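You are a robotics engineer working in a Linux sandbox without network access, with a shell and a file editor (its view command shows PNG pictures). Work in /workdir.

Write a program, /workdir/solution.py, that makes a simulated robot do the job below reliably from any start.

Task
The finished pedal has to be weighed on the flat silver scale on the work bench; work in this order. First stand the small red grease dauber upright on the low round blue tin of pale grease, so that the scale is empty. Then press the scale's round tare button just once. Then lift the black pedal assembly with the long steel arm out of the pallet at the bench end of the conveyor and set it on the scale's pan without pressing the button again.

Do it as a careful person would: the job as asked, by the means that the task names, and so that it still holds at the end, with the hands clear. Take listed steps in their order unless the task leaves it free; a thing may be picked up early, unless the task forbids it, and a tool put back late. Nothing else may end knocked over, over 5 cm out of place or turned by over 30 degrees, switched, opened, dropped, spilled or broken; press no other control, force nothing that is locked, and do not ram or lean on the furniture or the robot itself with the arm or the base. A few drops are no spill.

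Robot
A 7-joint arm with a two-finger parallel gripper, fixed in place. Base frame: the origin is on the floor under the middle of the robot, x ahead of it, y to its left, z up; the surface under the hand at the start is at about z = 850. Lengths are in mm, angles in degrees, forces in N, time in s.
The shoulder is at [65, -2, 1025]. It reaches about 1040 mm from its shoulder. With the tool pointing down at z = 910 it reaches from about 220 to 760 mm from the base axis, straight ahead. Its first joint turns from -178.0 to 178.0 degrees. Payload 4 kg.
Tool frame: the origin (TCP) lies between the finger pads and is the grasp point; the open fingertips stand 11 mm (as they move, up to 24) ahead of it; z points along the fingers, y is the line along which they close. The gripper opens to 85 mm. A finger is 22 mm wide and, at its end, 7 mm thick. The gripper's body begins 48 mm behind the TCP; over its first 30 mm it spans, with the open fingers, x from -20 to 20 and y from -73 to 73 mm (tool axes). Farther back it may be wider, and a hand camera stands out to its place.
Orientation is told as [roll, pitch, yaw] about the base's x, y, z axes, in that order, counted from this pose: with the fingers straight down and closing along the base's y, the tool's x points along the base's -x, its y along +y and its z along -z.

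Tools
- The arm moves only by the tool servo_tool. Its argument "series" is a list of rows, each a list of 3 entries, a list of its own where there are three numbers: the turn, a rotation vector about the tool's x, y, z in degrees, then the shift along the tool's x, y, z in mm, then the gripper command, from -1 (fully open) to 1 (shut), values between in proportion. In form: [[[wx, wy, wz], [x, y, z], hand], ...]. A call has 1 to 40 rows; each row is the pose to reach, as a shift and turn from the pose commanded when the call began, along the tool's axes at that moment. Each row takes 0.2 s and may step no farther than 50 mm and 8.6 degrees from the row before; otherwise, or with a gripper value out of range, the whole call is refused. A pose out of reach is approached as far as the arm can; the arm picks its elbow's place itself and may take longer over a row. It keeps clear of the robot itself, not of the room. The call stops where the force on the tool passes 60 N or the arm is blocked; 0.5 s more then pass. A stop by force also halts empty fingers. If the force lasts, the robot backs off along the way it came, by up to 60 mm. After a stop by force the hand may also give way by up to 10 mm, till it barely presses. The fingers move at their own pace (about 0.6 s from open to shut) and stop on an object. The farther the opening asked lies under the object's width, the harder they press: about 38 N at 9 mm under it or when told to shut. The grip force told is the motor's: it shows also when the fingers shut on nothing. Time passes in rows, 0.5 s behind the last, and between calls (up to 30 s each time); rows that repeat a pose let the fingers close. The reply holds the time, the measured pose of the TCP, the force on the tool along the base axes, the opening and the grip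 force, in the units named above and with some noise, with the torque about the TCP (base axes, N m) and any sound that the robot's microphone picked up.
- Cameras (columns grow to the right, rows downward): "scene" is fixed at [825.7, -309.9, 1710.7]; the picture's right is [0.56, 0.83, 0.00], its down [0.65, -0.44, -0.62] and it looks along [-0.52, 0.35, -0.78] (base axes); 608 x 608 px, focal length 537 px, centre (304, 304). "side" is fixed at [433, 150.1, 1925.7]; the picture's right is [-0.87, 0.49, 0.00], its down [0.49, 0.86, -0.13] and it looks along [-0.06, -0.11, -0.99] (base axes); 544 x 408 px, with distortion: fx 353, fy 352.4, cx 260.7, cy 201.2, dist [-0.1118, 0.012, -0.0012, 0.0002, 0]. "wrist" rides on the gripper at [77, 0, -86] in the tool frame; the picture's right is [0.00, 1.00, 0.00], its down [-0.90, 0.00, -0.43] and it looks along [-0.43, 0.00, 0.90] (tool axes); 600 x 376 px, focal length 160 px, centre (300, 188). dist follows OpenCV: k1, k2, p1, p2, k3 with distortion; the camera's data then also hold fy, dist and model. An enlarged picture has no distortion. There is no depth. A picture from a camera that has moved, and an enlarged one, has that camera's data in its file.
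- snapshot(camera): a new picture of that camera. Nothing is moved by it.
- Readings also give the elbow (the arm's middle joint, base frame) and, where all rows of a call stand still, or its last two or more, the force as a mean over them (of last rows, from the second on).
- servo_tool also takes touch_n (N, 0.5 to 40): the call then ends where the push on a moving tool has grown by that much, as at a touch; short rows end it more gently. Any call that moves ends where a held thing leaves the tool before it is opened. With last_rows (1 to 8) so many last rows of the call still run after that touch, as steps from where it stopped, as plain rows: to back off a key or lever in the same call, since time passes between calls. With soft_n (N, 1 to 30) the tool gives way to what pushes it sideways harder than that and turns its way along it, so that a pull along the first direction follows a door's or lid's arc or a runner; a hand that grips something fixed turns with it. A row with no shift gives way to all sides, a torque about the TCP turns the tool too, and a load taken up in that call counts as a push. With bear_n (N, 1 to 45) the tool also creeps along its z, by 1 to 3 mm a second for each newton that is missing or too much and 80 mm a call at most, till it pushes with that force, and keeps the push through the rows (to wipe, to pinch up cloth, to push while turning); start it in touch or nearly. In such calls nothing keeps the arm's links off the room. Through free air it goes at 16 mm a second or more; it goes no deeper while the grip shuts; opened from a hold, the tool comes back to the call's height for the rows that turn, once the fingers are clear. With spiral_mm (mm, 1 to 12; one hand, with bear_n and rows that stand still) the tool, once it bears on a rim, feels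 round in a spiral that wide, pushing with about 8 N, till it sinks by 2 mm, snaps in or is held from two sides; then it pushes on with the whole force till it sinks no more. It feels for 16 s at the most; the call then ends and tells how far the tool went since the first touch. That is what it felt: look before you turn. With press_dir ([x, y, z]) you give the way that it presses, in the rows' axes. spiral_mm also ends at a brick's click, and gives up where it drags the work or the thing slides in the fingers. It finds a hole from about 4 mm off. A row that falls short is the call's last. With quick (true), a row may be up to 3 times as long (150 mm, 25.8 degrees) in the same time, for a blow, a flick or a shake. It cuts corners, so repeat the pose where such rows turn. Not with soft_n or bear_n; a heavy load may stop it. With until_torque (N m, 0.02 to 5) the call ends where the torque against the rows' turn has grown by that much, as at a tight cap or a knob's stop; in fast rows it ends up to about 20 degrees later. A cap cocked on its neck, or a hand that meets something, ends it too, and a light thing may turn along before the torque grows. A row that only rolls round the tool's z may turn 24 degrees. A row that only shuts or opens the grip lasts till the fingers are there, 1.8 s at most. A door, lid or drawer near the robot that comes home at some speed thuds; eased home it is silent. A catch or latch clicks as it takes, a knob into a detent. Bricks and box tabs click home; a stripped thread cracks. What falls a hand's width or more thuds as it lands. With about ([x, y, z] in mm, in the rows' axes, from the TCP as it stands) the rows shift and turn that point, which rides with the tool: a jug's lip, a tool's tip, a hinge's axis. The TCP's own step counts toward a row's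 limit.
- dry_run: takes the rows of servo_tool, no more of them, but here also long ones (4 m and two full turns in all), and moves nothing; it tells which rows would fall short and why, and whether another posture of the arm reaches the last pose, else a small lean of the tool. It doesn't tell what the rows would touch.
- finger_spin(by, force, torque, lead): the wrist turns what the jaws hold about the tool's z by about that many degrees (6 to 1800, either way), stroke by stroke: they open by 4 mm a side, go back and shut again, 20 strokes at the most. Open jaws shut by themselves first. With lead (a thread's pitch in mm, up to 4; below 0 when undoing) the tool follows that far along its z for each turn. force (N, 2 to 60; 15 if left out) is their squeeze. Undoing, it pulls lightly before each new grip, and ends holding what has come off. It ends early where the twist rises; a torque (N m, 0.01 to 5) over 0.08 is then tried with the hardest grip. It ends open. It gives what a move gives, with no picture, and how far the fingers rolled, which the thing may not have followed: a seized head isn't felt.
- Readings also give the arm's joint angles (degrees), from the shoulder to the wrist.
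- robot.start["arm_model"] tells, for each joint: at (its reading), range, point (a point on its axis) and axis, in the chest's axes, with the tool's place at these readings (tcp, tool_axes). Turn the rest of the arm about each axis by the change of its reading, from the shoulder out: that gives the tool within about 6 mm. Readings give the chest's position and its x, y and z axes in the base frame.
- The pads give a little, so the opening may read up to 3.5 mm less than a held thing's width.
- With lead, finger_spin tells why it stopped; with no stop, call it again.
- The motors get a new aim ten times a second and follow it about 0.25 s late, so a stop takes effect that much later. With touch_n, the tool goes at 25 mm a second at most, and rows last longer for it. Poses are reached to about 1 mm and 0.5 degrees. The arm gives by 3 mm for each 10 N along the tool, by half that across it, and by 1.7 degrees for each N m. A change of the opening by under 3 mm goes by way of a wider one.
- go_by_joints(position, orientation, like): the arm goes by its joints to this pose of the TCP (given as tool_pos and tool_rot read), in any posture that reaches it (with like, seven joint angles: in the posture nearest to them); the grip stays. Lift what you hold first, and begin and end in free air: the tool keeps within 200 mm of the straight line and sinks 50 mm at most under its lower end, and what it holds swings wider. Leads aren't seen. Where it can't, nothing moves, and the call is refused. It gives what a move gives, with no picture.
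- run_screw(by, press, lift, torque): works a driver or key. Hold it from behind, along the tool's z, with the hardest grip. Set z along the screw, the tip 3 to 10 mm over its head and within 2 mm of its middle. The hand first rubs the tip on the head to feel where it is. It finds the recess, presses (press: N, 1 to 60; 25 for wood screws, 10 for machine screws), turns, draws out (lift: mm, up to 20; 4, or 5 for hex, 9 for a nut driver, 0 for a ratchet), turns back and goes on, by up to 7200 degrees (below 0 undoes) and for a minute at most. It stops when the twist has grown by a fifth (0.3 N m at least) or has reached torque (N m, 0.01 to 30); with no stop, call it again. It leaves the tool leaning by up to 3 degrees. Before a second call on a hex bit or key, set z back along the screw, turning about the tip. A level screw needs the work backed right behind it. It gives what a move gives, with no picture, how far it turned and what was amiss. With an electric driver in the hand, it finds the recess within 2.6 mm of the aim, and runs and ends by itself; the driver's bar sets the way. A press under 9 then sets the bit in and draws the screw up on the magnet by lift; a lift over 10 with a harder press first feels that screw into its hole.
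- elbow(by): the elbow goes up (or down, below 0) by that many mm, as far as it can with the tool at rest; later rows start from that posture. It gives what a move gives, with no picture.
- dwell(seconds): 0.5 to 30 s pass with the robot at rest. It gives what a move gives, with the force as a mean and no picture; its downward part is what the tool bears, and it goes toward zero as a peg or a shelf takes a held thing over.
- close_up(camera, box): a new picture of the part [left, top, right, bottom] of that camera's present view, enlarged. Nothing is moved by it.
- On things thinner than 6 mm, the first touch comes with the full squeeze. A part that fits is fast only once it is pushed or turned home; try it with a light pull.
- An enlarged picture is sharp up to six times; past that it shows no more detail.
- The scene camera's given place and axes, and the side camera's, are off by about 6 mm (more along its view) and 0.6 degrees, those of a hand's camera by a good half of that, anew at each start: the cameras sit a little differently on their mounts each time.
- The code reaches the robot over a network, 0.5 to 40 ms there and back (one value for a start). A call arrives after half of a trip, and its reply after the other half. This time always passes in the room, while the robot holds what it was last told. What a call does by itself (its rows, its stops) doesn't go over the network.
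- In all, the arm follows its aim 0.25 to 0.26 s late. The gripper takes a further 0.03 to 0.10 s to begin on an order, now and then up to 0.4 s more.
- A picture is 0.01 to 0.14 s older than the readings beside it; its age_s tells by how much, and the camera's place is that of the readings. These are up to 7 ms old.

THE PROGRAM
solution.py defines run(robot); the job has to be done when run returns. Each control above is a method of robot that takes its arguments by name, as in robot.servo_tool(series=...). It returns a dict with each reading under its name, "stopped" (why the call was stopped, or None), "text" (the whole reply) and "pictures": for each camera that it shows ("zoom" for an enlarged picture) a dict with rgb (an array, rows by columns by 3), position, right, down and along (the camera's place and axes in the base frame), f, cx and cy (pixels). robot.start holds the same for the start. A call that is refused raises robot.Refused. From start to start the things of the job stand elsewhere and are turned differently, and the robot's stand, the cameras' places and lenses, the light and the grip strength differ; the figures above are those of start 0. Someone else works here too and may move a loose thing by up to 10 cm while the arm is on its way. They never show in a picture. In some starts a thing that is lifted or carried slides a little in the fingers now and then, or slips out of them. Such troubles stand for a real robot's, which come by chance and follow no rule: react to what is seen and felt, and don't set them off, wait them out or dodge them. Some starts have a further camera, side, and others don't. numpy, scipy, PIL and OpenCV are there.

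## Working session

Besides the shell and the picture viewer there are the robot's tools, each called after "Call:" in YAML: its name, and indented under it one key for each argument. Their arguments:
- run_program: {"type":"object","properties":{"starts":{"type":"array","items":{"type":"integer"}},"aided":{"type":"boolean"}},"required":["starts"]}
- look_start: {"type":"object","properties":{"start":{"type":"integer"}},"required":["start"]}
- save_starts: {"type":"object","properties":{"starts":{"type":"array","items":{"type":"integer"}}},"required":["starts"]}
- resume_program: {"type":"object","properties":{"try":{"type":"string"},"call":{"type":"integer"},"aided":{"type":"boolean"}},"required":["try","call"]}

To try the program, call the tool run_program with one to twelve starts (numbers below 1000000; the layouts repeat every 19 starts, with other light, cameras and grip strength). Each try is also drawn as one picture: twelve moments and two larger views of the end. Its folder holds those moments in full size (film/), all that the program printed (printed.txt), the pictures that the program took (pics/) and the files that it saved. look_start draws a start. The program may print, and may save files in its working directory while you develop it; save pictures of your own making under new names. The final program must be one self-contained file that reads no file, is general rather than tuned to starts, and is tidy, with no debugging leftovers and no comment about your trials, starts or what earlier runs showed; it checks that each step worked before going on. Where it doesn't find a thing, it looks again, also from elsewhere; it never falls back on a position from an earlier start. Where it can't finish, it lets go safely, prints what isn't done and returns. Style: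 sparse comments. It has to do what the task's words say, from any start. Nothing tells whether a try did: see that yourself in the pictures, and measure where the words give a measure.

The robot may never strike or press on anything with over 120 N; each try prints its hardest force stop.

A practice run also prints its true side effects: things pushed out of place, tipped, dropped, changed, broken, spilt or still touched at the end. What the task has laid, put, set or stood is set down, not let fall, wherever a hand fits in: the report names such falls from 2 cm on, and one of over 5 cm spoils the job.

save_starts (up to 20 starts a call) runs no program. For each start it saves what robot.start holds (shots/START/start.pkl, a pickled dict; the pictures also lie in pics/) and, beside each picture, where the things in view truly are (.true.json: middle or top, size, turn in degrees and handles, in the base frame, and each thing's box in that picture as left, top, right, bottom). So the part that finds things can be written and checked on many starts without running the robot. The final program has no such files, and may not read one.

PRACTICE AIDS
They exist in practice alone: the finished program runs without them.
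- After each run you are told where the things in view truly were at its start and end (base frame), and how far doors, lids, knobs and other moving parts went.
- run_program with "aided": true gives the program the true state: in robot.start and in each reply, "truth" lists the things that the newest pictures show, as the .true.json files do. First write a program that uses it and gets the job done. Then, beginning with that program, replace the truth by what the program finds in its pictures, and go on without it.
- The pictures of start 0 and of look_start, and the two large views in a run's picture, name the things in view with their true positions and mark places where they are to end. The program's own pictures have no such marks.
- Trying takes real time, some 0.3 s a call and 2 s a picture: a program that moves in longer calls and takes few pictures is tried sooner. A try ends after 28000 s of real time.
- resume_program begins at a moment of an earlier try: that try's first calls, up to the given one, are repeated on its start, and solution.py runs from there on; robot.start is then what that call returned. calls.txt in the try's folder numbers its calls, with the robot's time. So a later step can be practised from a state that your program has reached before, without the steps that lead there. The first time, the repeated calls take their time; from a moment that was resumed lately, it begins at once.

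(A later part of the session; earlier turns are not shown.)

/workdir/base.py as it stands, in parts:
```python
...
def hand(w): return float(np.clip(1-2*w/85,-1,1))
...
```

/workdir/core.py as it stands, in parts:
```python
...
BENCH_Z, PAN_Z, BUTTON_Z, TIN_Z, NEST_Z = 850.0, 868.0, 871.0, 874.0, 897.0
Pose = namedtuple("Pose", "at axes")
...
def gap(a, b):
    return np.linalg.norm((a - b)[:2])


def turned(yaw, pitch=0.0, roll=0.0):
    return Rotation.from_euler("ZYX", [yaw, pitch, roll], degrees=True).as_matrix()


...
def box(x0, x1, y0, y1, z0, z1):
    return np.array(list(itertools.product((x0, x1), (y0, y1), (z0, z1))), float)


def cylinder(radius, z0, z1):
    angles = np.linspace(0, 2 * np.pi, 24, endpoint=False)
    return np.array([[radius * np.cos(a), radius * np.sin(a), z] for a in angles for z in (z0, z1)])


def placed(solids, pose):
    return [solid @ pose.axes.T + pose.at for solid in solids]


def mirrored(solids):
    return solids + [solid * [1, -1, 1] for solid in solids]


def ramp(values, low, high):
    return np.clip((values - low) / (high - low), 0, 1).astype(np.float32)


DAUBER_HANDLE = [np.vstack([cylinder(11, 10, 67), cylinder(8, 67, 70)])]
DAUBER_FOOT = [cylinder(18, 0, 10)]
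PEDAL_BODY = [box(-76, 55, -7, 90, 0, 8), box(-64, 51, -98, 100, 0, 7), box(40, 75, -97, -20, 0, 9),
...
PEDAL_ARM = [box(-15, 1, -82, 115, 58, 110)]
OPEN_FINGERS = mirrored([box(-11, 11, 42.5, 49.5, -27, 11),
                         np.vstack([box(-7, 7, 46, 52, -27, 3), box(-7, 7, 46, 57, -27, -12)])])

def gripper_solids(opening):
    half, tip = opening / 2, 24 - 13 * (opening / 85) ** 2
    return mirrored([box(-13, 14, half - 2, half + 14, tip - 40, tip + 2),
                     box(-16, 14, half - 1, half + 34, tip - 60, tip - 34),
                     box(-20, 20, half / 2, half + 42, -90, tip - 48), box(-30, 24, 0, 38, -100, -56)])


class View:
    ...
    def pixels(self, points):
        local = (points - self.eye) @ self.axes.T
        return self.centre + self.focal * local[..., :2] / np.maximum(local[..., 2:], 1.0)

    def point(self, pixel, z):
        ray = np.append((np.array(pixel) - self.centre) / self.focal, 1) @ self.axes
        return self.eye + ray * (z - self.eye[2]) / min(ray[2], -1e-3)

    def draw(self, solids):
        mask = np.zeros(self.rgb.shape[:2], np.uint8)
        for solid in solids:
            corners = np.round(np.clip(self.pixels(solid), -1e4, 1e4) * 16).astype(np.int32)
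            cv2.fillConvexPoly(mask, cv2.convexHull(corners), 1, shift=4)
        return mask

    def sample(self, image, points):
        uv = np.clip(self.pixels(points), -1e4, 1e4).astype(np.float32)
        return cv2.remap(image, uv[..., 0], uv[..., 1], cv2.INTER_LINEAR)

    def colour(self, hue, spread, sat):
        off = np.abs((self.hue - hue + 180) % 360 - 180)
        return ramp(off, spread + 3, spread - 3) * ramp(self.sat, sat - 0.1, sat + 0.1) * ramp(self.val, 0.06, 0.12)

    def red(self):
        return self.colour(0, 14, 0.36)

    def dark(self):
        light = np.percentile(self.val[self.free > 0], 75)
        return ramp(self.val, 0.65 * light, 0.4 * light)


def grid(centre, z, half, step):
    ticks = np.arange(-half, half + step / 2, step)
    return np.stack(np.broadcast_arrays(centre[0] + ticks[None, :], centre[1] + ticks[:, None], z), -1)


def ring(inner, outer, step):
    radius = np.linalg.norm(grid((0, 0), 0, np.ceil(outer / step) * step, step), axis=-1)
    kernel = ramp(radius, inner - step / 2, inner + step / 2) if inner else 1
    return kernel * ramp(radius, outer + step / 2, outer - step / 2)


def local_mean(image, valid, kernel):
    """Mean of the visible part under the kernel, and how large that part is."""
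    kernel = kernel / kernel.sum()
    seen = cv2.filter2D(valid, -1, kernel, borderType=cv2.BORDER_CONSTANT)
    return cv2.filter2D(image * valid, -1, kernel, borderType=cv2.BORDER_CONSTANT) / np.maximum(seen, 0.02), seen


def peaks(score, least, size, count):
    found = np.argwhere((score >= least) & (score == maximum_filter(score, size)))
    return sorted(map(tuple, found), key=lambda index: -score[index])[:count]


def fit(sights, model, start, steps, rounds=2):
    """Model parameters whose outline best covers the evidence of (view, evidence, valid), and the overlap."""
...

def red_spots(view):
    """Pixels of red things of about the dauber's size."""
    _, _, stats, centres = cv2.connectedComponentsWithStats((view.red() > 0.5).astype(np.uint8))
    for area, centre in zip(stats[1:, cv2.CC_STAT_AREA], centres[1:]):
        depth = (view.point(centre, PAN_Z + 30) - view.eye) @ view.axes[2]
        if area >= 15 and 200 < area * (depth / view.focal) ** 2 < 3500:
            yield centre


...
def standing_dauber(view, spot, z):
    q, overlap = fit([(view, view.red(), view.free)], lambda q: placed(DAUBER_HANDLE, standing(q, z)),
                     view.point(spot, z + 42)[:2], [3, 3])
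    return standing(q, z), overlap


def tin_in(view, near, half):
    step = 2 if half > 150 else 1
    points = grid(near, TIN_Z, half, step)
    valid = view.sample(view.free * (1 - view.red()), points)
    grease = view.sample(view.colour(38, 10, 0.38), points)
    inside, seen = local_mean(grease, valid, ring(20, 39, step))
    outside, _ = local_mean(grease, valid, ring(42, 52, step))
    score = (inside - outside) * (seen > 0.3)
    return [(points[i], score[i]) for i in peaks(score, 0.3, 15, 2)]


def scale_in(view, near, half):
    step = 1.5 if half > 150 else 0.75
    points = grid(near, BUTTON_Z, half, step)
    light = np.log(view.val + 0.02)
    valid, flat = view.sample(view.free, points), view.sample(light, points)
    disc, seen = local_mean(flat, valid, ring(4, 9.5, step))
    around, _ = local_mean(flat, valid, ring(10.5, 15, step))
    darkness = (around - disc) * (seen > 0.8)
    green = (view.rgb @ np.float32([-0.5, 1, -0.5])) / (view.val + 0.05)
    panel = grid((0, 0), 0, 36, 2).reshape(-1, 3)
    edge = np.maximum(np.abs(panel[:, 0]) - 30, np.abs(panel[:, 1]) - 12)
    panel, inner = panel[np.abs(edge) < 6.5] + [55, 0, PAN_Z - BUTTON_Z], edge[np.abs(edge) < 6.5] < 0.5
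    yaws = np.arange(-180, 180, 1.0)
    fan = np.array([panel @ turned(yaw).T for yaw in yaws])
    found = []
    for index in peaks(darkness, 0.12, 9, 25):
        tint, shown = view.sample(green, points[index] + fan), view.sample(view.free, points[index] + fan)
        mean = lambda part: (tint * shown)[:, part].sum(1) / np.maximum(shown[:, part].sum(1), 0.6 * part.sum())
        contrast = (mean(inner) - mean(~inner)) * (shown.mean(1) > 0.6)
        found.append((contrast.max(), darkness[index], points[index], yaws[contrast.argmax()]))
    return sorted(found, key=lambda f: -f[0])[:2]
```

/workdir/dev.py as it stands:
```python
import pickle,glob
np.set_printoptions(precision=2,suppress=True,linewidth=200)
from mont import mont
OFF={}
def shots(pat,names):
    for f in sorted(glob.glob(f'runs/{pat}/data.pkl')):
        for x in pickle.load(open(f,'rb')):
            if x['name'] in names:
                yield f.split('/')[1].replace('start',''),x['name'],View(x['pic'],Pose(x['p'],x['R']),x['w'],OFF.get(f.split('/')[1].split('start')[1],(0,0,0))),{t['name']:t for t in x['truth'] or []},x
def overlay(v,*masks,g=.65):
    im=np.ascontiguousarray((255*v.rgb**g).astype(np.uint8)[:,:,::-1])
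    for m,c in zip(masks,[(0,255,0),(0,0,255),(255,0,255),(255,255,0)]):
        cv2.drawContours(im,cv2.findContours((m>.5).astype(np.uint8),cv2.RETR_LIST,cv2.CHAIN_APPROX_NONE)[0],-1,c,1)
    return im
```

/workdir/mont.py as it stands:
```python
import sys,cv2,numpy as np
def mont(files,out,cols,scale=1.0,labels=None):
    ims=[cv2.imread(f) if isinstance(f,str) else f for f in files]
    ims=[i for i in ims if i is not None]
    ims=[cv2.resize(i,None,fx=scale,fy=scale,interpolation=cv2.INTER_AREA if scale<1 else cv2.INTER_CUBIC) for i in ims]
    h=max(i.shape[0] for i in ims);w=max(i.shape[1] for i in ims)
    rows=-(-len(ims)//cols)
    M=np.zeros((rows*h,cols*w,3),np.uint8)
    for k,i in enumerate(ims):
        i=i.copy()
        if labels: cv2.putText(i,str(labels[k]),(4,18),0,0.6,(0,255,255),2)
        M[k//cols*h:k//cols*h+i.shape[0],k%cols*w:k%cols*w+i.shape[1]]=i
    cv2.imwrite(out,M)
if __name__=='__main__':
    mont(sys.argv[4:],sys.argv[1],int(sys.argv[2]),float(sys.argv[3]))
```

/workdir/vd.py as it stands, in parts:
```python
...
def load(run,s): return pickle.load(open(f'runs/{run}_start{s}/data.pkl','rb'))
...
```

View /workdir/v/a.png

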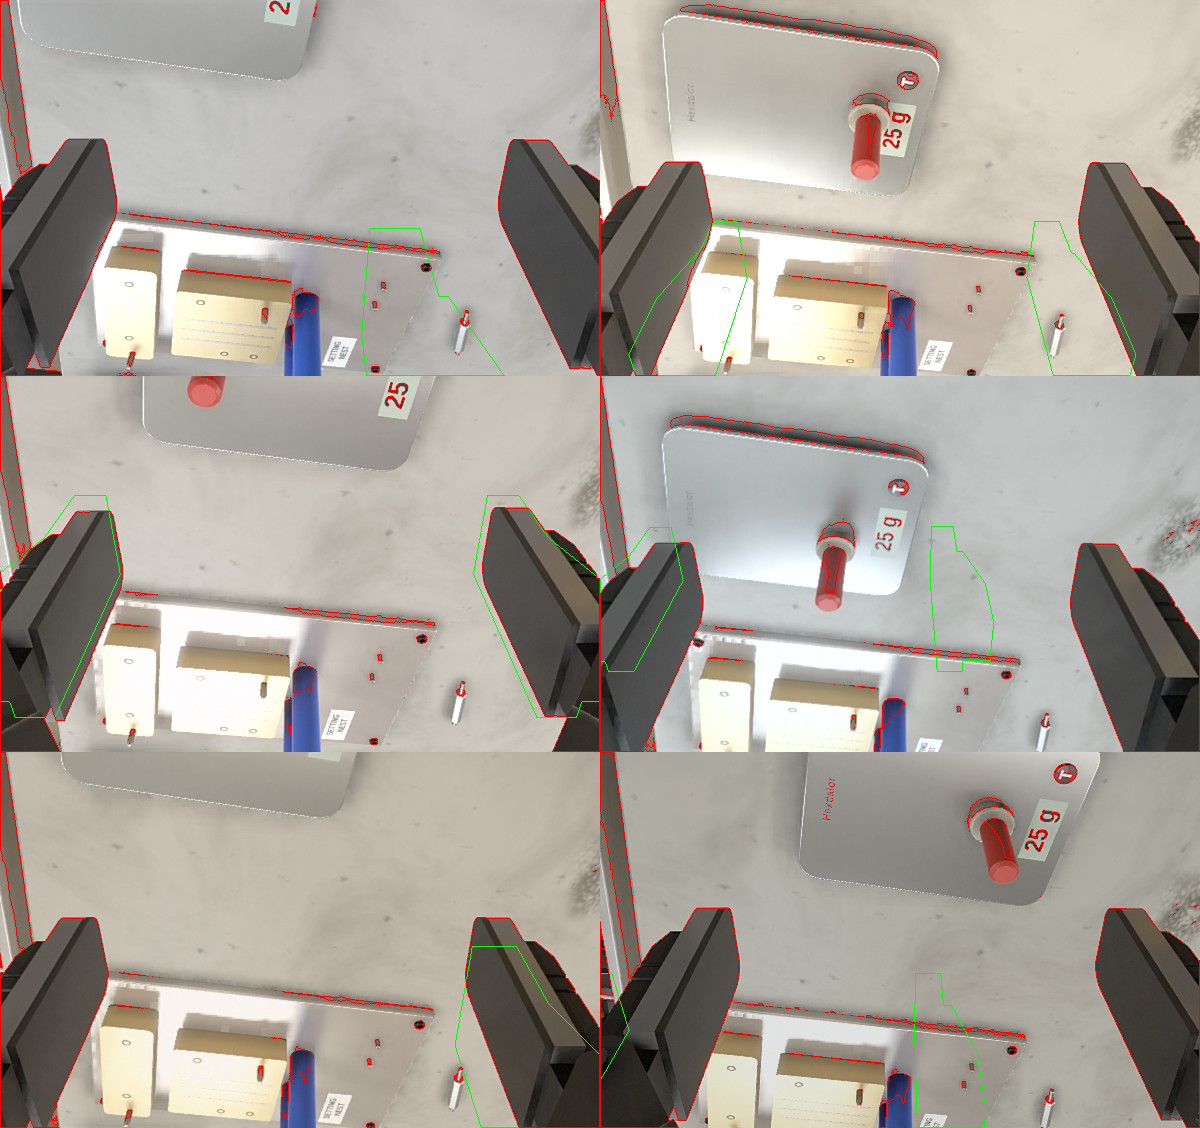

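```bash
cd /workdir && cat > t.py <<'E'
exec(open('core.py').read()); exec(open('dev.py').read())
from scipy.optimize import least_squares
import collections
O=collections.defaultdict(list)
def btn(v,B):
    pts=grid(B,871,30,.25); flat=v.sample(np.log(v.val+.02),pts); one=np.ones_like(flat)
    d=local_mean(flat,one,ring(11,13,.25))[0]-local_mean(flat,one,ring(7.5,9.5,.25))[0]
    d[np.linalg.norm(pts-B,axis=-1)>12]=-1
    return pts[np.unravel_index(d.argmax(),d.shape)]
for n,s,v,T,x in shots('019*',['button']):
    B=np.array(T['parts scale tare button']['centre']); B[2]=871
    O[n].append((v,v.pixels(btn(v,B)),B,x['R']))
TRUE={}
for n,o in O.items():
    f=lambda q:np.concatenate([v.pixels(B-R@q)-px for v,px,B,R in o])
    r=least_squares(f,[0,0,0]); TRUE[n[4:]]=r.x; print(n,r.x,r.fun.std().round(2))
pickle.dump(TRUE,open('true_off.pkl','wb'))
S=[(n,v,x) for n,s,v,T,x in shots('019*',['fingers'])]
def fingers(tip,ch,th,hx=11,y0=42.5):
    return mirrored([np.vstack([box(-hx,hx,y0,y0+th,tip-38,tip-ch),box(-hx+ch,hx-ch,y0,y0+th,tip-38,tip)])])
def cal(v,x,M,tip):
    h=Pose(x['p'],x['R'])
    valid=v.draw(placed(mirrored([box(-25,25,25,52,tip-8,tip+20)]),h)).astype(np.float32)
    return fit([(v,v.dark(),valid)],lambda q:placed(M,Pose(h.at-h.axes@q,h.axes)),[0,0,0],[2,2,2],3)
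for tip,ch,th in [(11,0,7),(11,2,7),(11,3,7),(11,2,7.5),(11,3,7.5),(11,4,7.5),(11,3,8)]:
    R=[cal(v,x,fingers(tip,ch,th),tip) for n,v,x in S]
    E=np.array([[*(q-TRUE[n[4:]]),o] for (n,v,x),(q,o) in zip(S,R)])
    print(tip,ch,th,E.mean(0),E.std(0))
print(E)
E
python t.py
```

```text
019_22 [-4.56 -1.75  1.33] 1.29
019_25 [ 1.56  1.41 -0.13] 0.44
019_28 [-2.03  0.13 -6.23] 0.6
019_31 [3.69 3.2  0.44] 0.81
019_32 [ 4.8   3.57 -2.23] 0.47
019_34 [ 3.34 -4.06 -4.22] 0.72
019_35 [ 6.01  0.28 -5.9 ] 0.78
11 0 7 [ 0.98 -0.39  2.35  0.9 ] [0.49 0.43 0.72 0.02]
11 2 7 [ 0.57 -0.42  1.92  0.92] [0.45 0.45 0.72 0.02]
11 3 7 [ 0.15 -0.41  1.67  0.93] [0.37 0.47 0.76 0.02]
11 2 7.5 [ 0.68 -0.39  1.92  0.92] [0.45 0.44 0.77 0.02]
11 3 7.5 [ 0.22 -0.39  1.68  0.93] [0.31 0.46 0.74 0.02]
11 4 7.5 [-0.08 -0.39  1.4   0.93] [0.24 0.45 0.71 0.02]
11 3 8 [ 0.22 -0.39  1.67  0.93] [0.31 0.45 0.73 0.02]
[[ 0.32 -0.43  1.86  0.94]
 [ 0.18  0.28  1.76  0.9 ]
 [ 0.55 -0.8   0.96  0.92]
 [ 0.62 -0.48  1.48  0.92]
 [-0.32 -1.33  3.38  0.94]
 [-0.33 -1.27  3.14  0.92]
 [-0.24 -0.06  1.56  0.95]
 [ 0.08  0.08  0.87  0.88]
 [ 0.51 -0.25  1.37  0.95]
 [ 0.34 -0.17  1.37  0.92]
 [ 0.22 -0.36  2.07  0.94]
 [ 0.51 -0.01  1.46  0.91]
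 [ 0.41 -0.3   1.05  0.94]
 [ 0.25 -0.37  1.1   0.94]]
```

```bash
cd /workdir && python - <<'E'
s=open('core.py').read()
a=s.index('OPEN_FINGERS'); b=s.index('def gripper_solids')
s=s[:a]+'''OPEN_PADS = mirrored([np.vstack([box(-11, 11, 43, 50.5, -27, 7), box(-7, 7, 43, 50.5, -27, 11)])])
AROUND_TIPS = mirrored([box(-25, 25, 25, 52, 3, 31)])


'''+s[b:]
s=s.replace("DAUBER_HANDLE = [np.vstack([cylinder(11, 10, 67), cylinder(8, 67, 70)])]\nDAUBER_FOOT = [cylinder(18, 0, 10)]","DAUBER_HANDLE = [np.vstack([cylinder(11, 16, 67), cylinder(8, 67, 70)])]\nDAUBER_FOOT = [cylinder(18, 0, 12)]")
s=s.replace('''def red_spots''','''def camera_offset(view, hand):
    """How far the camera sits from its given place, judged by the open fingertips."""
    sight = (view, view.dark(), view.draw(placed(AROUND_TIPS, hand)).astype(np.float32))
    return fit([sight], lambda q: placed(OPEN_PADS, Pose(hand.at - hand.axes @ q, hand.axes)), [0, 0, 0], [2, 2, 2], 3)


def red_spots''')
open('core.py','w').write(s)
E
cat > t.py <<'E'
exec(open('core.py').read()); exec(open('dev.py').read())
TRUE=pickle.load(open('true_off.pkl','rb'))
E=[]
for n,s,v,T,x in shots('019*',['fingers']):
    q,o=camera_offset(v,Pose(x['p'],x['R'])); E.append([*(q-TRUE[n[4:]]),o])
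    if n[4:] not in OFF: TRUE['c'+n[4:]]=TRUE.get('c'+n[4:],q)
E=np.array(E); print(E.mean(0),E.std(0))
# non-zoomed survey pictures
C={}
for n,s,v,T,x in shots('01[0359]*',['survey']):
    q,o=camera_offset(v,Pose(x['p'],x['R']))
    if n[4:] in TRUE: print(n,q-TRUE[n[4:]],round(o,2))
OFF.update({k[1:]:q for k,q in TRUE.items() if k[0]=='c'}); pickle.dump(OFF,open('off.pkl','wb'))
S=[]
for n,s,v,T,x in shots('01[35]_*',['dauber_near','dauber_in']):
    if 'grease dauber' not in T or n[4:] not in OFF: continue
    D=np.array(T['grease dauber']['centre']); z=D[2]-35
    sp=sorted(red_spots(v),key=lambda c:gap(v.point(c,903),D))
    S.append((n,v,sp[0],D,z,x))
for z0,z1,r in [(13,70,11),(16,70,11),(18,70,11),(20,70,11),(16,70,10.7),(18,70,10.7),(18,69,10.7)]:
    DAUBER_HANDLE=[np.vstack([cylinder(r,z0,z1-3),cylinder(r-3,z1-3,z1)])]
    E=[]
    for n,v,c,D,z,x in S:
        p,o=standing_dauber(v,c,z); p2,o2=standing_dauber(v,c,z-18); p3,o3=standing_dauber(v,c,z+18)
        E.append([*(x['R'].T@(p.at-D+[0,0,35]))[:2],o,o-o2,o-o3])
    E=np.array(E); print(z0,z1,r,'mean',E.mean(0),'sd',E.std(0),'min',E.min(0),'max',E.max(0))
E
python t.py
```

```text
[ 0.86 -0.39  0.13  0.93] [0.26 0.48 0.7  0.02]
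013_22 [-0.15 -0.36  1.75] 0.87
013_25 [ 0.11 -1.15  1.4 ] 0.87
013_28 [-0.45 -1.19  2.51] 0.87
015_25 [ 0.3  -0.5   1.18] 0.88
015_31 [-0.18 -0.2   1.74] 0.91
015_32 [ 0.06 -0.29  1.59] 0.91
015_34 [-0.01 -0.38  1.81] 0.88
015_35 [ 7.3  -3.87 -9.51] 0.7
019_22 [-0.09 -0.23  1.83] 0.93
019_25 [ 0.06 -0.53  1.19] 0.89
019_28 [-0.13 -1.22  3.44] 0.93
019_31 [-0.38 -0.01  1.78] 0.94
019_32 [-0.08 -0.24  1.46] 0.93
019_34 [ 0.13 -0.42  1.74] 0.94
019_35 [ 0.28 -0.41  0.17] 0.92
13 70 11 mean [-1.82 -0.34  0.93  0.08  0.26] sd [0.87 0.22 0.04 0.06 0.09] min [-3.19 -0.7   0.8  -0.02  0.08] max [-0.47  0.21  0.97  0.16  0.41]
16 70 11 mean [-0.56 -0.37  0.94  0.09  0.26] sd [0.34 0.23 0.04 0.04 0.09] min [-1.22 -0.62  0.79 -0.    0.07] max [-0.03  0.15  0.98  0.16  0.41]
18 70 11 mean [-0.24 -0.37  0.93  0.09  0.25] sd [0.46 0.26 0.04 0.05 0.1 ] min [-1.18 -0.76  0.77  0.01  0.03] max [0.49 0.06 0.96 0.2  0.4 ]
20 70 11 mean [-0.   -0.43  0.92  0.07  0.23] sd [0.66 0.31 0.05 0.04 0.1 ] min [-1.18 -1.08  0.76  0.   -0.01] max [1.4  0.11 0.95 0.19 0.38]
16 70 10.7 mean [-0.55 -0.32  0.96  0.13  0.26] sd [0.46 0.25 0.04 0.05 0.1 ] min [-1.48 -0.78  0.81  0.04  0.05] max [0.04 0.3  0.98 0.2  0.41]
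18 70 10.7 mean [-0.35 -0.34  0.94  0.11  0.24] sd [0.54 0.24 0.04 0.04 0.1 ] min [-1.4  -0.76  0.79  0.03  0.  ] max [0.69 0.07 0.97 0.21 0.4 ]
18 69 10.7 mean [-1.37 -0.31  0.93  0.1   0.21] sd [0.84 0.26 0.04 0.04 0.1 ] min [-3.96 -0.74  0.79  0.01 -0.02] max [-0.49  0.16  0.96  0.17  0.36]
```

```bash
cd /workdir && python - <<'E'
s=open('core.py').read()
s=s.replace("cylinder(11, 16, 67), cylinder(8, 67, 70)","cylinder(10.7, 16, 67), cylinder(8, 67, 70)")
s=s[:s.index('def tin_in')]+'''def tin_in(view, near, half):
    step = max(1, half / 150)
    points = grid(near, TIN_Z, half, step)
    valid = view.sample(view.free * (1 - view.red()), points)
    grease = view.sample(view.colour(38, 10, 0.36), points)
    inside, seen = local_mean(grease, valid, ring(22, 39, step))
    outside, seen_outside = local_mean(grease, valid, ring(41, 52, step))
    score = (inside - outside) * (seen > 0.3) * (seen_outside > 0.25)
    return [(points[i], score[i]) for i in peaks(score, 0.2, 15, 3)]


def scale_in(view, near, half):
    """The scale's pose, from the dark round button and the greenish display beside it."""
    step = max(0.75, half / 200)
    points = grid(near, BUTTON_Z, half, step)
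    plain = view.free * ramp(view.sat, 0.45, 0.35)
    valid, light = view.sample(view.free, points), view.sample(np.log(view.val + 0.02), points)
    disc, seen = local_mean(light, valid, ring(5, 10, step))
    around, _ = local_mean(light, valid, ring(10.5, 15, step))
    darkness = (around - disc) * (seen > 0.8)
    green = (view.rgb @ np.float32([-0.5, 1, -0.5])) / (view.val + 0.05)
    patch = grid((0, 0), 0, 36, 2).reshape(-1, 3)
    edge = np.maximum(np.abs(patch[:, 0]) - 30, np.abs(patch[:, 1]) - 12)
    patch, inner = patch[edge < 6.5] + [55, 0, PAN_Z - BUTTON_Z], edge[edge < 6.5] < 0.5
    yaws = np.arange(-180, 180, 1.0)
    fan = np.array([patch @ turned(yaw).T for yaw in yaws])
    found = []
    for index in peaks(darkness, 0.15, 9, 25):
        tint, shown = view.sample(green, points[index] + fan), view.sample(plain, points[index] + fan)
        display, border = [(tint * shown)[:, part].sum(1) / (shown[:, part].sum(1) + 1) for part in (inner, ~inner)]
        contrast = (display - border) * ramp(shown.mean(1), 0.3, 0.6)
        found.append((min(contrast.max(), 0.05) * min(darkness[index], 0.8) / 0.04, contrast.max(), darkness[index], points[index], yaws[contrast.argmax()]))
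    return sorted(found, key=lambda f: -f[0])
'''
open('core.py','w').write(s)
E
cat > t.py <<'E'
exec(open('core.py').read()); exec(open('dev.py').read())
OFF.update(pickle.load(open('off.pkl','rb')))
import time
for pat,names,half in [('01[359]_*',['survey'],330),('01*',['scale_far'],150),('019*',['button'],60),('01*',['button_near'],100),('01*',['pedal_over'],150),('01[35]*',['dauber_near'],200)]:
    E=[];t0=time.time();miss=0
    for n,s,v,T,x in shots(pat,names):
        if 'parts scale tare button' not in T: 
            r=scale_in(v,[420,500],330); miss+=1
            if r and r[0][0]>.2: print('  absent but',n,r[0])
            continue
        B=np.array(T['parts scale tare button']['centre'])
        r=scale_in(v,B if half<300 else [420,500],half)
        good=[f for f in r if gap(f[3],B)<12]; bad=[f for f in r if gap(f[3],B)>=12]
        if not good: print('  none',n,s,bad[:1]); continue
        g=good[0]; E.append([*(g[3]-B)[:2],g[4],*g[:3],bad[0][0] if bad else 0])
        if E[-1][-1]>.6*g[0] or abs(g[4])>5: print('  ',n,s,np.array(E[-1]),bad[0][3]-B if bad else '')
    E=np.array(E)
    if len(E): print(names,len(E),miss,'mean',E.mean(0),'\n   min',E.min(0),'max',E.max(0),round((time.time()-t0)/len(E),2))
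E
python t.py
```

```text
   013_22 survey [-1.4  -0.15  1.    0.38  0.04  0.39  0.23] [ -41.  -265.8    2. ]
   013_24 survey [ -5.2   -7.2  -11.     0.03   0.     0.3    0.22] [  65.75 -406.5     2.  ]
  none 013_25 survey [(np.float32(0.18191294), np.float32(0.012672602), np.float32(0.5741929), array([504.15, 204.65, 871.  ]), np.float64(165.0))]
   013_26 survey [0.25 1.05 3.   0.14 0.02 0.31 0.14] [  74.5  -391.65    2.  ]
  none 013_27 survey [(np.float32(0.26904315), np.float32(0.013452156), np.float32(0.8768202), array([471.15, 234.35, 871.  ]), np.float64(144.0))]
  none 013_29 survey [(np.float32(0.15444271), np.float32(0.009156287), np.float32(0.67469585), array([566.85, 201.35, 871.  ]), np.float64(-167.0))]
  none 013_30 survey [(np.float32(0.2684451), np.float32(0.023311349), np.float32(0.4606256), array([512.4, 562.7, 871. ]), np.float64(-8.0))]
  none 015_25 survey [(np.float32(0.16389199), np.float32(0.0103865955), np.float32(0.6311673), array([515.7 , 204.65, 871.  ]), np.float64(167.0))]
  none 015_29 survey [(np.float32(0.12455356), np.float32(0.0070145563), np.float32(0.71025765), array([469.5, 229.4, 871. ]), np.float64(23.0))]
  none 015_30 survey [(np.float32(0.27135202), np.float32(0.022965206), np.float32(0.47263157), array([512.4, 562.7, 871. ]), np.float64(-8.0))]
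  none 015_31 survey [(np.float32(0.2208439), np.float32(0.012346239), np.float32(0.7155018), array([438.15, 204.65, 871.  ]), np.float64(10.0))]
  none 015_32 survey [(np.float32(0.18485242), np.float32(0.012283083), np.float32(0.601974), array([476.1 , 204.65, 871.  ]), np.float64(170.0))]
  none 015_33 survey [(np.float32(0.14685418), np.float32(0.009941535), np.float32(0.5908712), array([307.8, 259.1, 871. ]), np.float64(-83.0))]
   015_34 survey [  1.4   -3.5  -51.     0.07   0.01   0.46   0.11] [ -51.4 -412.7    2. ]
  none 015_36 survey [(np.float32(0.15349407), np.float32(0.0076747034), np.float32(1.1872348), array([469.5, 189.8, 871. ]), np.float64(-75.0))]
  none 015_37 survey [(np.float32(0.17174232), np.float32(0.0106338905), np.float32(0.64601874), array([360.6, 212.9, 871. ]), np.float64(-67.0))]
  none 019_22 survey [(np.float32(0.15964177), np.float32(0.009261277), np.float32(0.68950224), array([365.55, 217.85, 871.  ]), np.float64(-86.0))]
  none 019_25 survey [(np.float32(0.14055994), np.float32(0.010053889), np.float32(0.55922616), array([599.85, 206.3 , 871.  ]), np.float64(171.0))]
  none 019_31 survey [(np.float32(0.14945456), np.float32(0.013660966), np.float32(0.4376105), array([160.95, 566.  , 871.  ]), np.float64(63.0))]
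  none 019_32 survey [(np.float32(0.21216716), np.float32(0.012153575), np.float32(0.69828725), array([367.2 , 214.55, 871.  ]), np.float64(-88.0))]
['survey'] 15 0 mean [ 0.18 -1.78 -2.67  0.41  0.03  0.48  0.17] 
   min [ -5.2   -7.2  -51.     0.03   0.     0.3    0.1 ] max [2.4  1.85 3.   0.77 0.05 0.75 0.23] 3.88
['scale_far'] 34 0 mean [-0.02 -1.06  1.    0.58  0.04  0.52  0.07] 
   min [-3.75 -5.25  0.    0.23  0.02  0.33  0.03] max [4.5  2.25 2.   0.88 0.06 0.72 0.17] 0.88
['button'] 21 0 mean [-0.54 -0.86  0.67  0.8   0.05  0.68  0.14] 
   min [-1.5  -2.25  0.    0.51  0.04  0.48  0.1 ] max [0.75 0.75 2.   1.   0.06 0.91 0.19] 0.77
   010_0 button_near [ -8.5   -6.25 154.     0.04   0.     0.36   0.03] [-40.75 -40.     2.  ]
   010_1 button_near [ -7.75  -6.25 -12.     0.09   0.01   0.38   0.07] [-40.   -18.25   2.  ]
   010_10 button_near [ -4.75  -7.75 153.     0.04   0.     0.36   0.02] [-40.75 -58.     2.  ]
   010_15 button_near [ -4.75  -2.5  -13.     0.13   0.01   0.38   0.04] [-32.5 -16.    2. ]
   010_2 button_near [ -5.5   -3.25 -10.     0.33   0.02   0.54   0.08] [-30.25 -22.     2.  ]
   010_3 button_near [ -5.5   -7.   134.     0.04   0.     0.32   0.04] [-40.   -16.75   2.  ]
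   010_5 button_near [ -4.75  -1.75 -14.     0.08   0.01   0.35   0.06] [-28.   -12.25   2.  ]
   010_6 button_near [ -7.75  -3.25 -93.     0.01   0.     0.2    0.02] [-38.5  -21.25   2.  ]
   010_7 button_near [ -4.75  -2.5  -14.     0.14   0.02   0.32   0.09] [-27.25 -16.     2.  ]
   010_8 button_near [ -7.75  -5.5  -21.     0.07   0.     0.53   0.03] [-41.5 -20.5   2. ]
  none 010_9 button_near [(np.float32(0.04655865), np.float32(0.0050886795), np.float32(0.36597824), array([357.25, 537.75, 871.  ]), np.float64(23.0))]
['button_near'] 11 0 mean [-6.11 -4.48 24.27  0.14  0.01  0.38  0.07] 
   min [ -8.5   -7.75 -93.     0.01   0.     0.2    0.02] max [ -4.75  -1.75 154.     0.58   0.05   0.54   0.26] 0.63
  none 010_10 pedal_over []
   010_14 pedal_over [ 3.   -1.5   2.    0.12  0.01  0.37  0.24] [  24.75 -108.75    2.  ]
   010_14 pedal_over [3.75 0.   1.   0.19 0.02 0.41 0.19] [ 26.25 -57.     2.  ]
   010_3 pedal_over [-0.75  0.    1.    0.18  0.02  0.39  0.13] [  66. -141.    2.]
   010_3 pedal_over [-0.75  0.    0.    0.32  0.03  0.48  0.33] [ 21.   -71.25   2.  ]
   010_6 pedal_over [ 0.75 -0.75  1.    0.18  0.02  0.37  0.22] [ 135. -144.    2.]
   010_6 pedal_over [ 0.   -0.75  1.    0.19  0.02  0.41  0.31] [ 22.5 -75.    2. ]
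   010_7 pedal_over [ 1.5  -3.75  1.    0.18  0.02  0.37  0.11] [  -9.   -101.25    2.  ]
   010_7 pedal_over [ 1.5  -3.    0.    0.21  0.02  0.36  0.17] [-11.25 -45.75   2.  ]
   010_8 pedal_over [-1.5  -0.75  2.    0.23  0.03  0.37  0.15] [  16.5  -143.25    2.  ]
   010_8 pedal_over [0.   0.75 1.   0.32 0.03 0.42 0.39] [ 23.25 -69.75   2.  ]
   013_19 pedal_over [-0.75  0.    1.    0.12  0.01  0.44  0.16] [ 10.5  -99.75   2.  ]
   013_19 pedal_over [ 0.   -0.75  0.    0.16  0.01  0.55  0.21] [ 69.75 -74.25   2.  ]
   013_20 pedal_over [ 3.   -1.5  -2.    0.05  0.    0.43  0.15] [-42.   -99.75   2.  ]
   013_20 pedal_over [ 1.5  -0.75  0.    0.28  0.02  0.53  0.2 ] [ 71.25 -76.5    2.  ]
   013_22 pedal_over [0.75 0.   1.   0.11 0.01 0.45 0.23] [  78.75 -144.      2.  ]
   013_22 pedal_over [ 0.75 -0.75  2.    0.12  0.01  0.54  0.17] [ 21.   -33.75   2.  ]
   013_24 pedal_over [ 0.75 -0.75  1.    0.09  0.01  0.35  0.22] [ -15.75 -144.      2.  ]
   013_24 pedal_over [ 1.5  -0.75  1.    0.19  0.02  0.41  0.23] [ 71.25 -73.5    2.  ]
   013_26 pedal_over [ 0.75 -2.25  1.    0.09  0.01  0.29  0.13] [  11.25 -143.25    2.  ]
   013_26 pedal_over [ 1.5  -0.75  0.    0.24  0.02  0.49  0.17] [ 75.75 -72.75   2.  ]
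   013_27 pedal_over [-0.75 -3.75  3.    0.09  0.01  0.4   0.15] [ 126.75 -144.      2.  ]
   013_27 pedal_over [-0.75 -3.    1.    0.26  0.02  0.49  0.48] [ 21.75 -73.5    2.  ]
   013_28 pedal_over [-2.25 -0.75  2.    0.18  0.02  0.41  0.3 ] [  74.25 -144.      2.  ]
   013_28 pedal_over [-1.5  -1.5   2.    0.23  0.02  0.49  0.21] [ 128.25 -117.75    2.  ]
   013_30 pedal_over [-3.   -4.5   1.    0.13  0.03  0.2   0.09] [  10.5 -132.     2. ]
   013_30 pedal_over [-1.5  -4.5   1.    0.14  0.02  0.37  0.18] [ 58.5 -72.    2. ]
   015_21 pedal_over [-1.5  -3.75  1.    0.39  0.02  0.71  0.23] [ 132.75 -122.25    2.  ]
   015_23 pedal_over [-1.5  -3.75  1.    0.39  0.02  0.73  0.24] [ 69.75 -74.25   2.  ]
   015_32 pedal_over [1.5  0.   1.   0.37 0.03 0.5  0.25] [113.25 -36.     2.  ]
   015_36 pedal_over [ 3.   -1.5   1.    0.19  0.01  0.64  0.17] [  5.25 -64.5    2.  ]
   015_37 pedal_over [ 0.   -5.25 -1.    0.07  0.01  0.48  0.13] [ 22.5  -66.75   2.  ]
['pedal_over'] 31 0 mean [ 0.29 -1.62  0.9   0.19  0.02  0.45  0.21] 
   min [-3.   -5.25 -2.    0.05  0.    0.2   0.09] max [3.75 0.75 3.   0.39 0.03 0.73 0.48] 1.98
   013_24 dauber_near [-4.   -8.   91.    0.02  0.    0.46  0.1 ] [194. -20.   2.]
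   015_36 dauber_near [10.   -5.    8.    0.21  0.03  0.25  0.19] [35.  1.  2.]
['dauber_near'] 26 0 mean [ 0.69 -2.    5.31  0.67  0.05  0.6   0.15] 
   min [-4.   -9.    0.    0.02  0.    0.25  0.05] max [10.    1.   91.    1.    0.06  0.92  0.24] 1.27
```

```bash
cd /workdir && python - <<'E'
s=open('core.py').read()
s=s[:s.index('def scale_in')]+'''def buttons_in(view, near, half):
    """Places of dark discs of the button's size, each with its contrast all round."""
    step = max(0.75, half / 200)
    points = grid(near, BUTTON_Z, half, step)
    light = np.log(view.val + 0.02)
    valid, flat = view.sample(view.free, points), view.sample(light, points)
    disc, seen = local_mean(flat, valid, ring(5, 10, step))
    around, _ = local_mean(flat, valid, ring(10.5, 15, step))
    circle = cylinder(1, 0, 0)
    for index in peaks((around - disc) * (seen > 0.8), 0.12, 9, 40):
        inner, outer = view.sample(light, points[index] + np.array([8 * circle, 13.5 * circle]))
        contrast = np.percentile(outer - inner, 15)
        if contrast > 0.08:
            yield points[index], contrast


def scale_in(view, near, half):
    """The scale's pose at its button, turned so that the greenish display lies along x."""
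    green = (view.rgb @ np.float32([-0.5, 1, -0.5])) / (view.val + 0.05)
    plain = view.free * ramp(view.sat, 0.45, 0.35)
    patch = grid((0, 0), 0, 36, 2).reshape(-1, 3)
    edge = np.maximum(np.abs(patch[:, 0]) - 30, np.abs(patch[:, 1]) - 12)
    patch, inner = patch[edge < 6.5] + [55, 0, PAN_Z - BUTTON_Z], edge[edge < 6.5] < 0.5
    fan = np.array([patch @ turned(yaw).T for yaw in range(360)])
    found = []
    for button, darkness in buttons_in(view, near, half):
        tint, shown = view.sample(green, button + fan), view.sample(plain, button + fan)
        display, border = [(tint * shown)[:, part].sum(1) / (shown[:, part].sum(1) + 1) for part in (inner, ~inner)]
        contrast = (display - border) * ramp(shown.mean(1), 0.3, 0.6)
        found.append((min(contrast.max(), 0.05) * min(darkness, 0.6) / 0.03, contrast.max(), darkness, button, (contrast.argmax()+180)%360-180))
    return sorted(found, key=lambda f: -f[0])
'''
open('core.py','w').write(s)
E
cat > t.py <<'E'
exec(open('core.py').read()); exec(open('dev.py').read())
OFF.update(pickle.load(open('off.pkl','rb')))
import time
ims=[]
for pat,names,half in [('01[359]_*',['survey'],330),('01*',['scale_far'],150),('019*',['button'],60),('015*',['pedal_over'],150),('01[35]*',['dauber_near'],200)]:
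    E=[];t0=time.time();miss=0;B_=[]
    for n,s,v,T,x in shots(pat,names):
        if 'parts scale tare button' not in T: continue
        B=np.array(T['parts scale tare button']['centre'])
        r=scale_in(v,B if half<300 else [420,500],half)
        good=[f for f in r if gap(f[3],B)<12]; bad=[f for f in r if gap(f[3],B)>=12]
        B_.append(bad[0][0] if bad else 0)
        if s=='pedal_over': ims.append(overlay(v,g=.8))
        if not good: miss+=1; continue
        g=good[0]; E.append([*(g[3]-B)[:2],g[4],*g[:3]])
    E=np.array(E)
    if len(E): print(names,len(E),'missed',miss,'mean',E.mean(0),'\n   min',E.min(0),'max',E.max(0),round((time.time()-t0)/len(E),2),'\n   good',np.sort(E[:,3])[:12],'\n   bad',np.sort(B_)[-8:])
mont(ims[:4],'v/a.png',2,.9)
E
python t.py
```

```text
['survey'] 22 missed 9 mean [ 0.15 -1.47 -0.91  0.29  0.03  0.26] 
   min [ -5.2   -7.2  -51.     0.02   0.     0.08] max [ 3.65  2.65 10.    0.51  0.05  0.43] 0.78 
   good [0.02 0.04 0.06 0.15 0.16 0.18 0.24 0.24 0.24 0.3  0.32 0.32] 
   bad [0.1  0.1  0.11 0.13 0.15 0.16 0.18 0.22]
['scale_far'] 33 missed 1 mean [ 0.09 -0.95  1.    0.72  0.04  0.53] 
   min [-3.75 -5.25  0.    0.28  0.02  0.22] max [4.5  2.25 2.   1.   0.06 0.88] 0.22 
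   good [0.28 0.29 0.29 0.33 0.34 0.38 0.43 0.44 0.49 0.5  0.52 0.58] 
   bad [0.   0.   0.   0.   0.   0.01 0.01 0.01]
['button'] 20 missed 1 mean [-0.6  -0.79  0.65  0.86  0.05  0.66] 
   min [-1.5  -1.5   0.    0.22  0.04  0.16] max [0.   0.75 2.   1.   0.06 1.05] 0.16 
   good [0.22 0.42 0.62 0.69 0.72 0.78 0.86 0.9  0.98 1.   1.   1.  ] 
   bad [0.04 0.04 0.04 0.05 0.06 0.06 0.06 0.09]
['pedal_over'] 5 missed 0 mean [ 0.3  -2.85  0.6   0.26  0.02  0.44] 
   min [-1.5  -5.25 -1.    0.03  0.01  0.15] max [3.   0.   1.   0.43 0.03 0.73] 0.26 
   good [0.03 0.24 0.24 0.35 0.43] 
   bad [0.   0.   0.   0.   0.03]
['dauber_near'] 23 missed 3 mean [ 0.09 -1.26  5.61  0.74  0.05  0.54] 
   min [-4.   -8.    0.    0.01  0.    0.2 ] max [ 5.    1.   91.    1.    0.06  0.87] 0.24 
   good [0.01 0.34 0.39 0.42 0.62 0.63 0.63 0.72 0.74 0.74 0.75 0.81] 
   bad [0.04 0.05 0.06 0.06 0.07 0.08 0.11 0.12]
```

View /workdir/v/a.png

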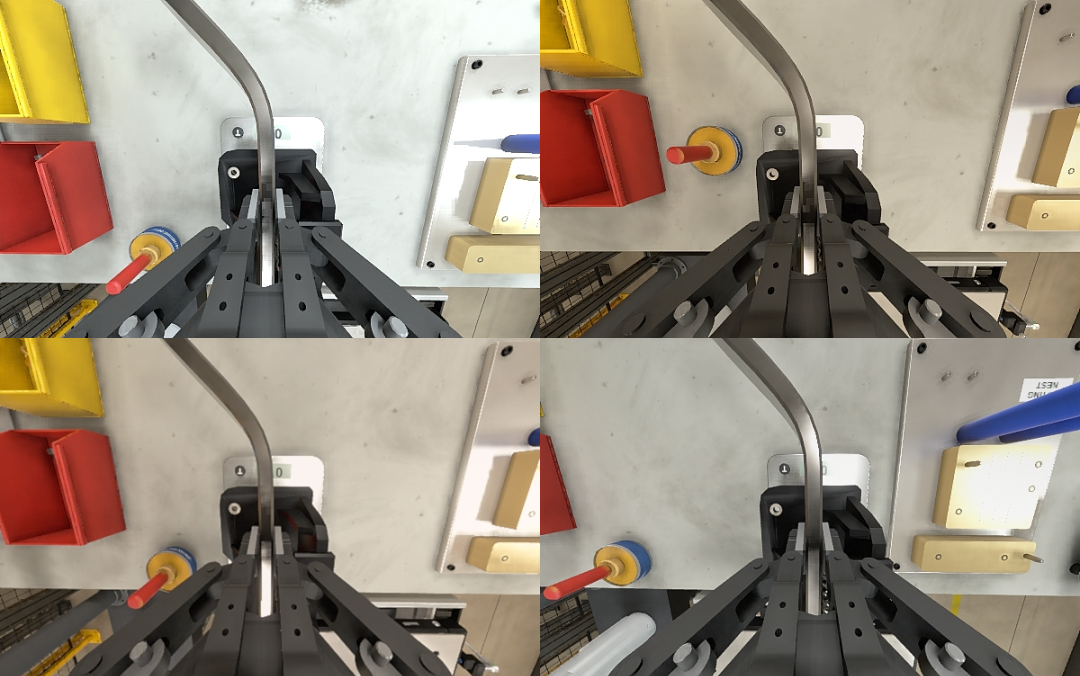

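```bash
cd /workdir && cat > t.py <<'E'
exec(open('core.py').read()); exec(open('dev.py').read())
OFF.update(pickle.load(open('off.pkl','rb')))
import time
ims=[]
for n,s,v,T,x in shots('01*',['scale_far','button']):
    B=np.array(T['parts scale tare button']['centre'])
    r=[f for f in scale_in(v,B,60) if gap(f[3],B)<12]
    if not r or r[0][0]<.3:
        print(n,s,r[:1])
        im=(v.sample(v.rgb,grid(B+[30,0,0],871,60,.5))[::-1,:,::-1]*255).astype(np.uint8); ims.append(im)
for pat,names,half in [('01[359]_*',['survey'],400),('01*',['tin_held'],130),('01*',['placed'],130),('01*',['pedal_over'],400)]:
    E=[];t0=time.time();miss=0;B_=[]
    for n,s,v,T,x in shots(pat,names):
        if 'grease tin' not in T: continue
        B=np.array(T['grease tin']['centre'])
        r=tin_in(v,B if half<300 else [380,500],half)
        good=[f for f in r if gap(f[0],B)<25]; bad=[f for f in r if gap(f[0],B)>=25]
        B_.append(bad[0][1] if bad else 0)
        if B_[-1]>.4: print('  bad',n,s,bad[0])
        if not good: miss+=1; print('  miss',n,s,B); continue
        g=good[0]; E.append([*(g[0]-B)[:2],g[1]])
        if g[1]<.6 and s!='pedal_over': print('  weak',n,s,E[-1]); ims.append((v.sample(v.rgb,grid(B,874,60,.5))[::-1,:,::-1]*255).astype(np.uint8))
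    E=np.array(E)
    if len(E): print(names,len(E),'missed',miss,'mean',E.mean(0),'\n   min',E.min(0),'max',E.max(0),round((time.time()-t0)/len(E),2),'\n   good',np.sort(E[:,2])[:12],'\n   bad',np.sort(B_)[-8:])
mont(ims[:10],'v/a.png',5,.9)
E
python t.py
```

```text
010_14 scale_far [(np.float32(0.28876474), np.float32(0.03596271), np.float32(0.2408868), array([345., 717., 871.]), np.int64(2))]
010_2 scale_far [(np.float32(0.28227806), np.float32(0.03867788), np.float32(0.21894537), array([342.75, 635.75, 871.  ]), np.int64(1))]
010_3 scale_far [(np.float32(0.28647512), np.float32(0.026956147), np.float32(0.3188235), array([393.5 , 479.75, 871.  ]), np.int64(0))]
010_8 scale_far []
019_28 button []
019_32 button [(np.float32(0.21730585), np.float32(0.041940153), np.float32(0.15543996), array([363.25, 514.5 , 871.  ]), np.int64(1))]
  bad 013_19 survey (array([102.67, 710.67, 874.  ]), np.float32(0.52799606))
  bad 013_20 survey (array([ 60.  , 702.67, 874.  ]), np.float32(0.69803965))
  bad 013_21 survey (array([780.  , 558.67, 874.  ]), np.float32(0.5272948))
  bad 013_22 survey (array([100., 764., 874.]), np.float32(0.47619003))
  bad 013_23 survey (array([777.33, 564.  , 874.  ]), np.float32(0.6258304))
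  bad 013_25 survey (array([ 70.67, 756.  , 874.  ]), np.float32(0.5326178))
  bad 013_26 survey (array([113.33, 628.  , 874.  ]), np.float32(0.46635348))
  bad 013_27 survey (array([ 73.33, 748.  , 874.  ]), np.float32(0.5380798))
  bad 013_28 survey (array([110.67, 625.33, 874.  ]), np.float32(0.4657534))
  bad 013_29 survey (array([105.33, 633.33, 874.  ]), np.float32(0.47402662))
  bad 015_21 survey (array([780.  , 561.33, 874.  ]), np.float32(0.5326701))
  bad 015_23 survey (array([777.33, 564.  , 874.  ]), np.float32(0.62960017))
  bad 015_25 survey (array([ 70.67, 753.33, 874.  ]), np.float32(0.5498493))
  bad 015_29 survey (array([105.33, 633.33, 874.  ]), np.float32(0.46873403))
  bad 015_32 survey (array([110.67, 630.67, 874.  ]), np.float32(0.4732686))
  bad 015_33 survey (array([ 54.67, 793.33, 874.  ]), np.float32(0.6350609))
  bad 015_35 survey (array([108.  , 614.67, 874.  ]), np.float32(0.42553592))
  bad 015_36 survey (array([105.33, 705.33, 874.  ]), np.float32(0.49450144))
  bad 015_37 survey (array([ 73.33, 748.  , 874.  ]), np.float32(0.54169244))
  bad 019_22 survey (array([108., 748., 874.]), np.float32(0.63219726))
  bad 019_25 survey (array([105.33, 753.33, 874.  ]), np.float32(0.5512203))
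  bad 019_28 survey (array([102.67, 748.  , 874.  ]), np.float32(0.6856574))
  bad 019_31 survey (array([132., 748., 874.]), np.float32(0.53777426))
  bad 019_32 survey (array([105.33, 753.33, 874.  ]), np.float32(0.6614171))
  bad 019_34 survey (array([158.67, 633.33, 874.  ]), np.float32(0.5096887))
  bad 019_35 survey (array([105.33, 750.67, 874.  ]), np.float32(0.6555765))
['survey'] 31 missed 0 mean [-0.54 -0.29  0.91] 
   min [-5.67 -4.33  0.63] max [4.67 2.67 0.98] 0.1 
   good [0.63 0.68 0.69 0.7  0.73 0.87 0.87 0.9  0.91 0.93 0.95 0.95] 
   bad [0.63 0.63 0.63 0.64 0.66 0.66 0.69 0.7 ]
  bad 010_10 tin_held (array([107., 580., 874.]), np.float32(0.7066698))
  bad 010_9 tin_held (array([105., 632., 874.]), np.float32(0.4590023))
  bad 013_28 tin_held (array([106., 697., 874.]), np.float32(0.62420297))
  bad 013_30 tin_held (array([247., 284., 874.]), np.float32(0.4167698))
  bad 015_30 tin_held (array([246., 284., 874.]), np.float32(0.4130445))
['tin_held'] 35 missed 0 mean [ 1.06 -0.2   0.86] 
   min [-2.  -4.   0.7] max [5.   3.   0.99] 0.08 
   good [0.7  0.72 0.75 0.75 0.75 0.78 0.78 0.8  0.81 0.83 0.83 0.83] 
   bad [0.35 0.36 0.37 0.41 0.42 0.46 0.62 0.71]
  bad 010_10 placed (array([107., 582., 874.]), np.float32(0.7848235))
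  weak 010_14 placed [np.float64(-1.0), np.float64(2.0), np.float32(0.45515445)]
  bad 010_9 placed (array([105., 641., 874.]), np.float32(0.46967876))
  weak 013_26 placed [np.float64(2.0), np.float64(2.0), np.float32(0.5937596)]
  bad 013_28 placed (array([105., 638., 874.]), np.float32(0.5104842))
  bad 013_29 placed (array([102., 580., 874.]), np.float32(0.56865007))
  bad 015_29 placed (array([102., 581., 874.]), np.float32(0.57061094))
  bad 015_34 placed (array([162., 750., 874.]), np.float32(0.4170972))
  bad 015_37 placed (array([117., 627., 874.]), np.float32(0.56843364))
['placed'] 34 missed 0 mean [1.62 0.15 0.81] 
   min [-2.   -4.    0.46] max [6.   4.   0.96] 0.06 
   good [0.46 0.59 0.63 0.64 0.67 0.67 0.69 0.71 0.72 0.75 0.78 0.78] 
   bad [0.38 0.42 0.47 0.51 0.57 0.57 0.57 0.78]
  miss 010_10 pedal_over [223. 485. 862.]
  bad 010_14 pedal_over (array([753.33, 436.  , 874.  ]), np.float32(0.6055747))
  bad 010_14 pedal_over (array([745.33, 441.33, 874.  ]), np.float32(0.50243974))
  bad 010_3 pedal_over (array([129.33, 630.67, 874.  ]), np.float32(0.4758881))
  bad 010_6 pedal_over (array([134.67, 630.67, 874.  ]), np.float32(0.68494207))
  bad 010_8 pedal_over (array([124., 620., 874.]), np.float32(0.46889693))
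  bad 010_8 pedal_over (array([132., 620., 874.]), np.float32(0.4902618))
  bad 013_19 pedal_over (array([126.67, 577.33, 874.  ]), np.float32(0.48465505))
  bad 013_20 pedal_over (array([761.33, 321.33, 874.  ]), np.float32(0.5382378))
  bad 013_20 pedal_over (array([756.  , 321.33, 874.  ]), np.float32(0.6863618))
  bad 013_22 pedal_over (array([124., 628., 874.]), np.float32(0.4703781))
  bad 013_22 pedal_over (array([126.67, 628.  , 874.  ]), np.float32(0.4879284))
  miss 013_24 pedal_over [321. 285. 862.]
  bad 013_24 pedal_over (array([ 28.  , 121.33, 874.  ]), np.float32(0.46975064))
  miss 013_24 pedal_over [321. 285. 862.]
  bad 013_26 pedal_over (array([129.33, 740.  , 874.  ]), np.float32(0.41436505))
  bad 013_26 pedal_over (array([ 20.  , 641.33, 874.  ]), np.float32(0.44943476))
  bad 013_27 pedal_over (array([124., 620., 874.]), np.float32(0.49146867))
  bad 013_27 pedal_over (array([ 65.33, 113.33, 874.  ]), np.float32(0.5421707))
  bad 013_28 pedal_over (array([ 14.67, 638.67, 874.  ]), np.float32(0.4893444))
  bad 013_30 pedal_over (array([142.67, 673.33, 874.  ]), np.float32(0.44972062))
  bad 015_21 pedal_over (array([758.67, 420.  , 874.  ]), np.float32(0.6116681))
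  bad 015_23 pedal_over (array([745.33, 425.33, 874.  ]), np.float32(0.626271))
  bad 015_37 pedal_over (array([129.33, 625.33, 874.  ]), np.float32(0.5506433))
['pedal_over'] 29 missed 3 mean [-0.51  0.29  0.91] 
   min [-4.33 -4.33  0.75] max [11.67 11.33  0.95] 0.09 
   good [0.75 0.87 0.87 0.87 0.88 0.88 0.88 0.88 0.89 0.89 0.89 0.89] 
   bad [0.54 0.54 0.55 0.61 0.61 0.63 0.68 0.69]
```

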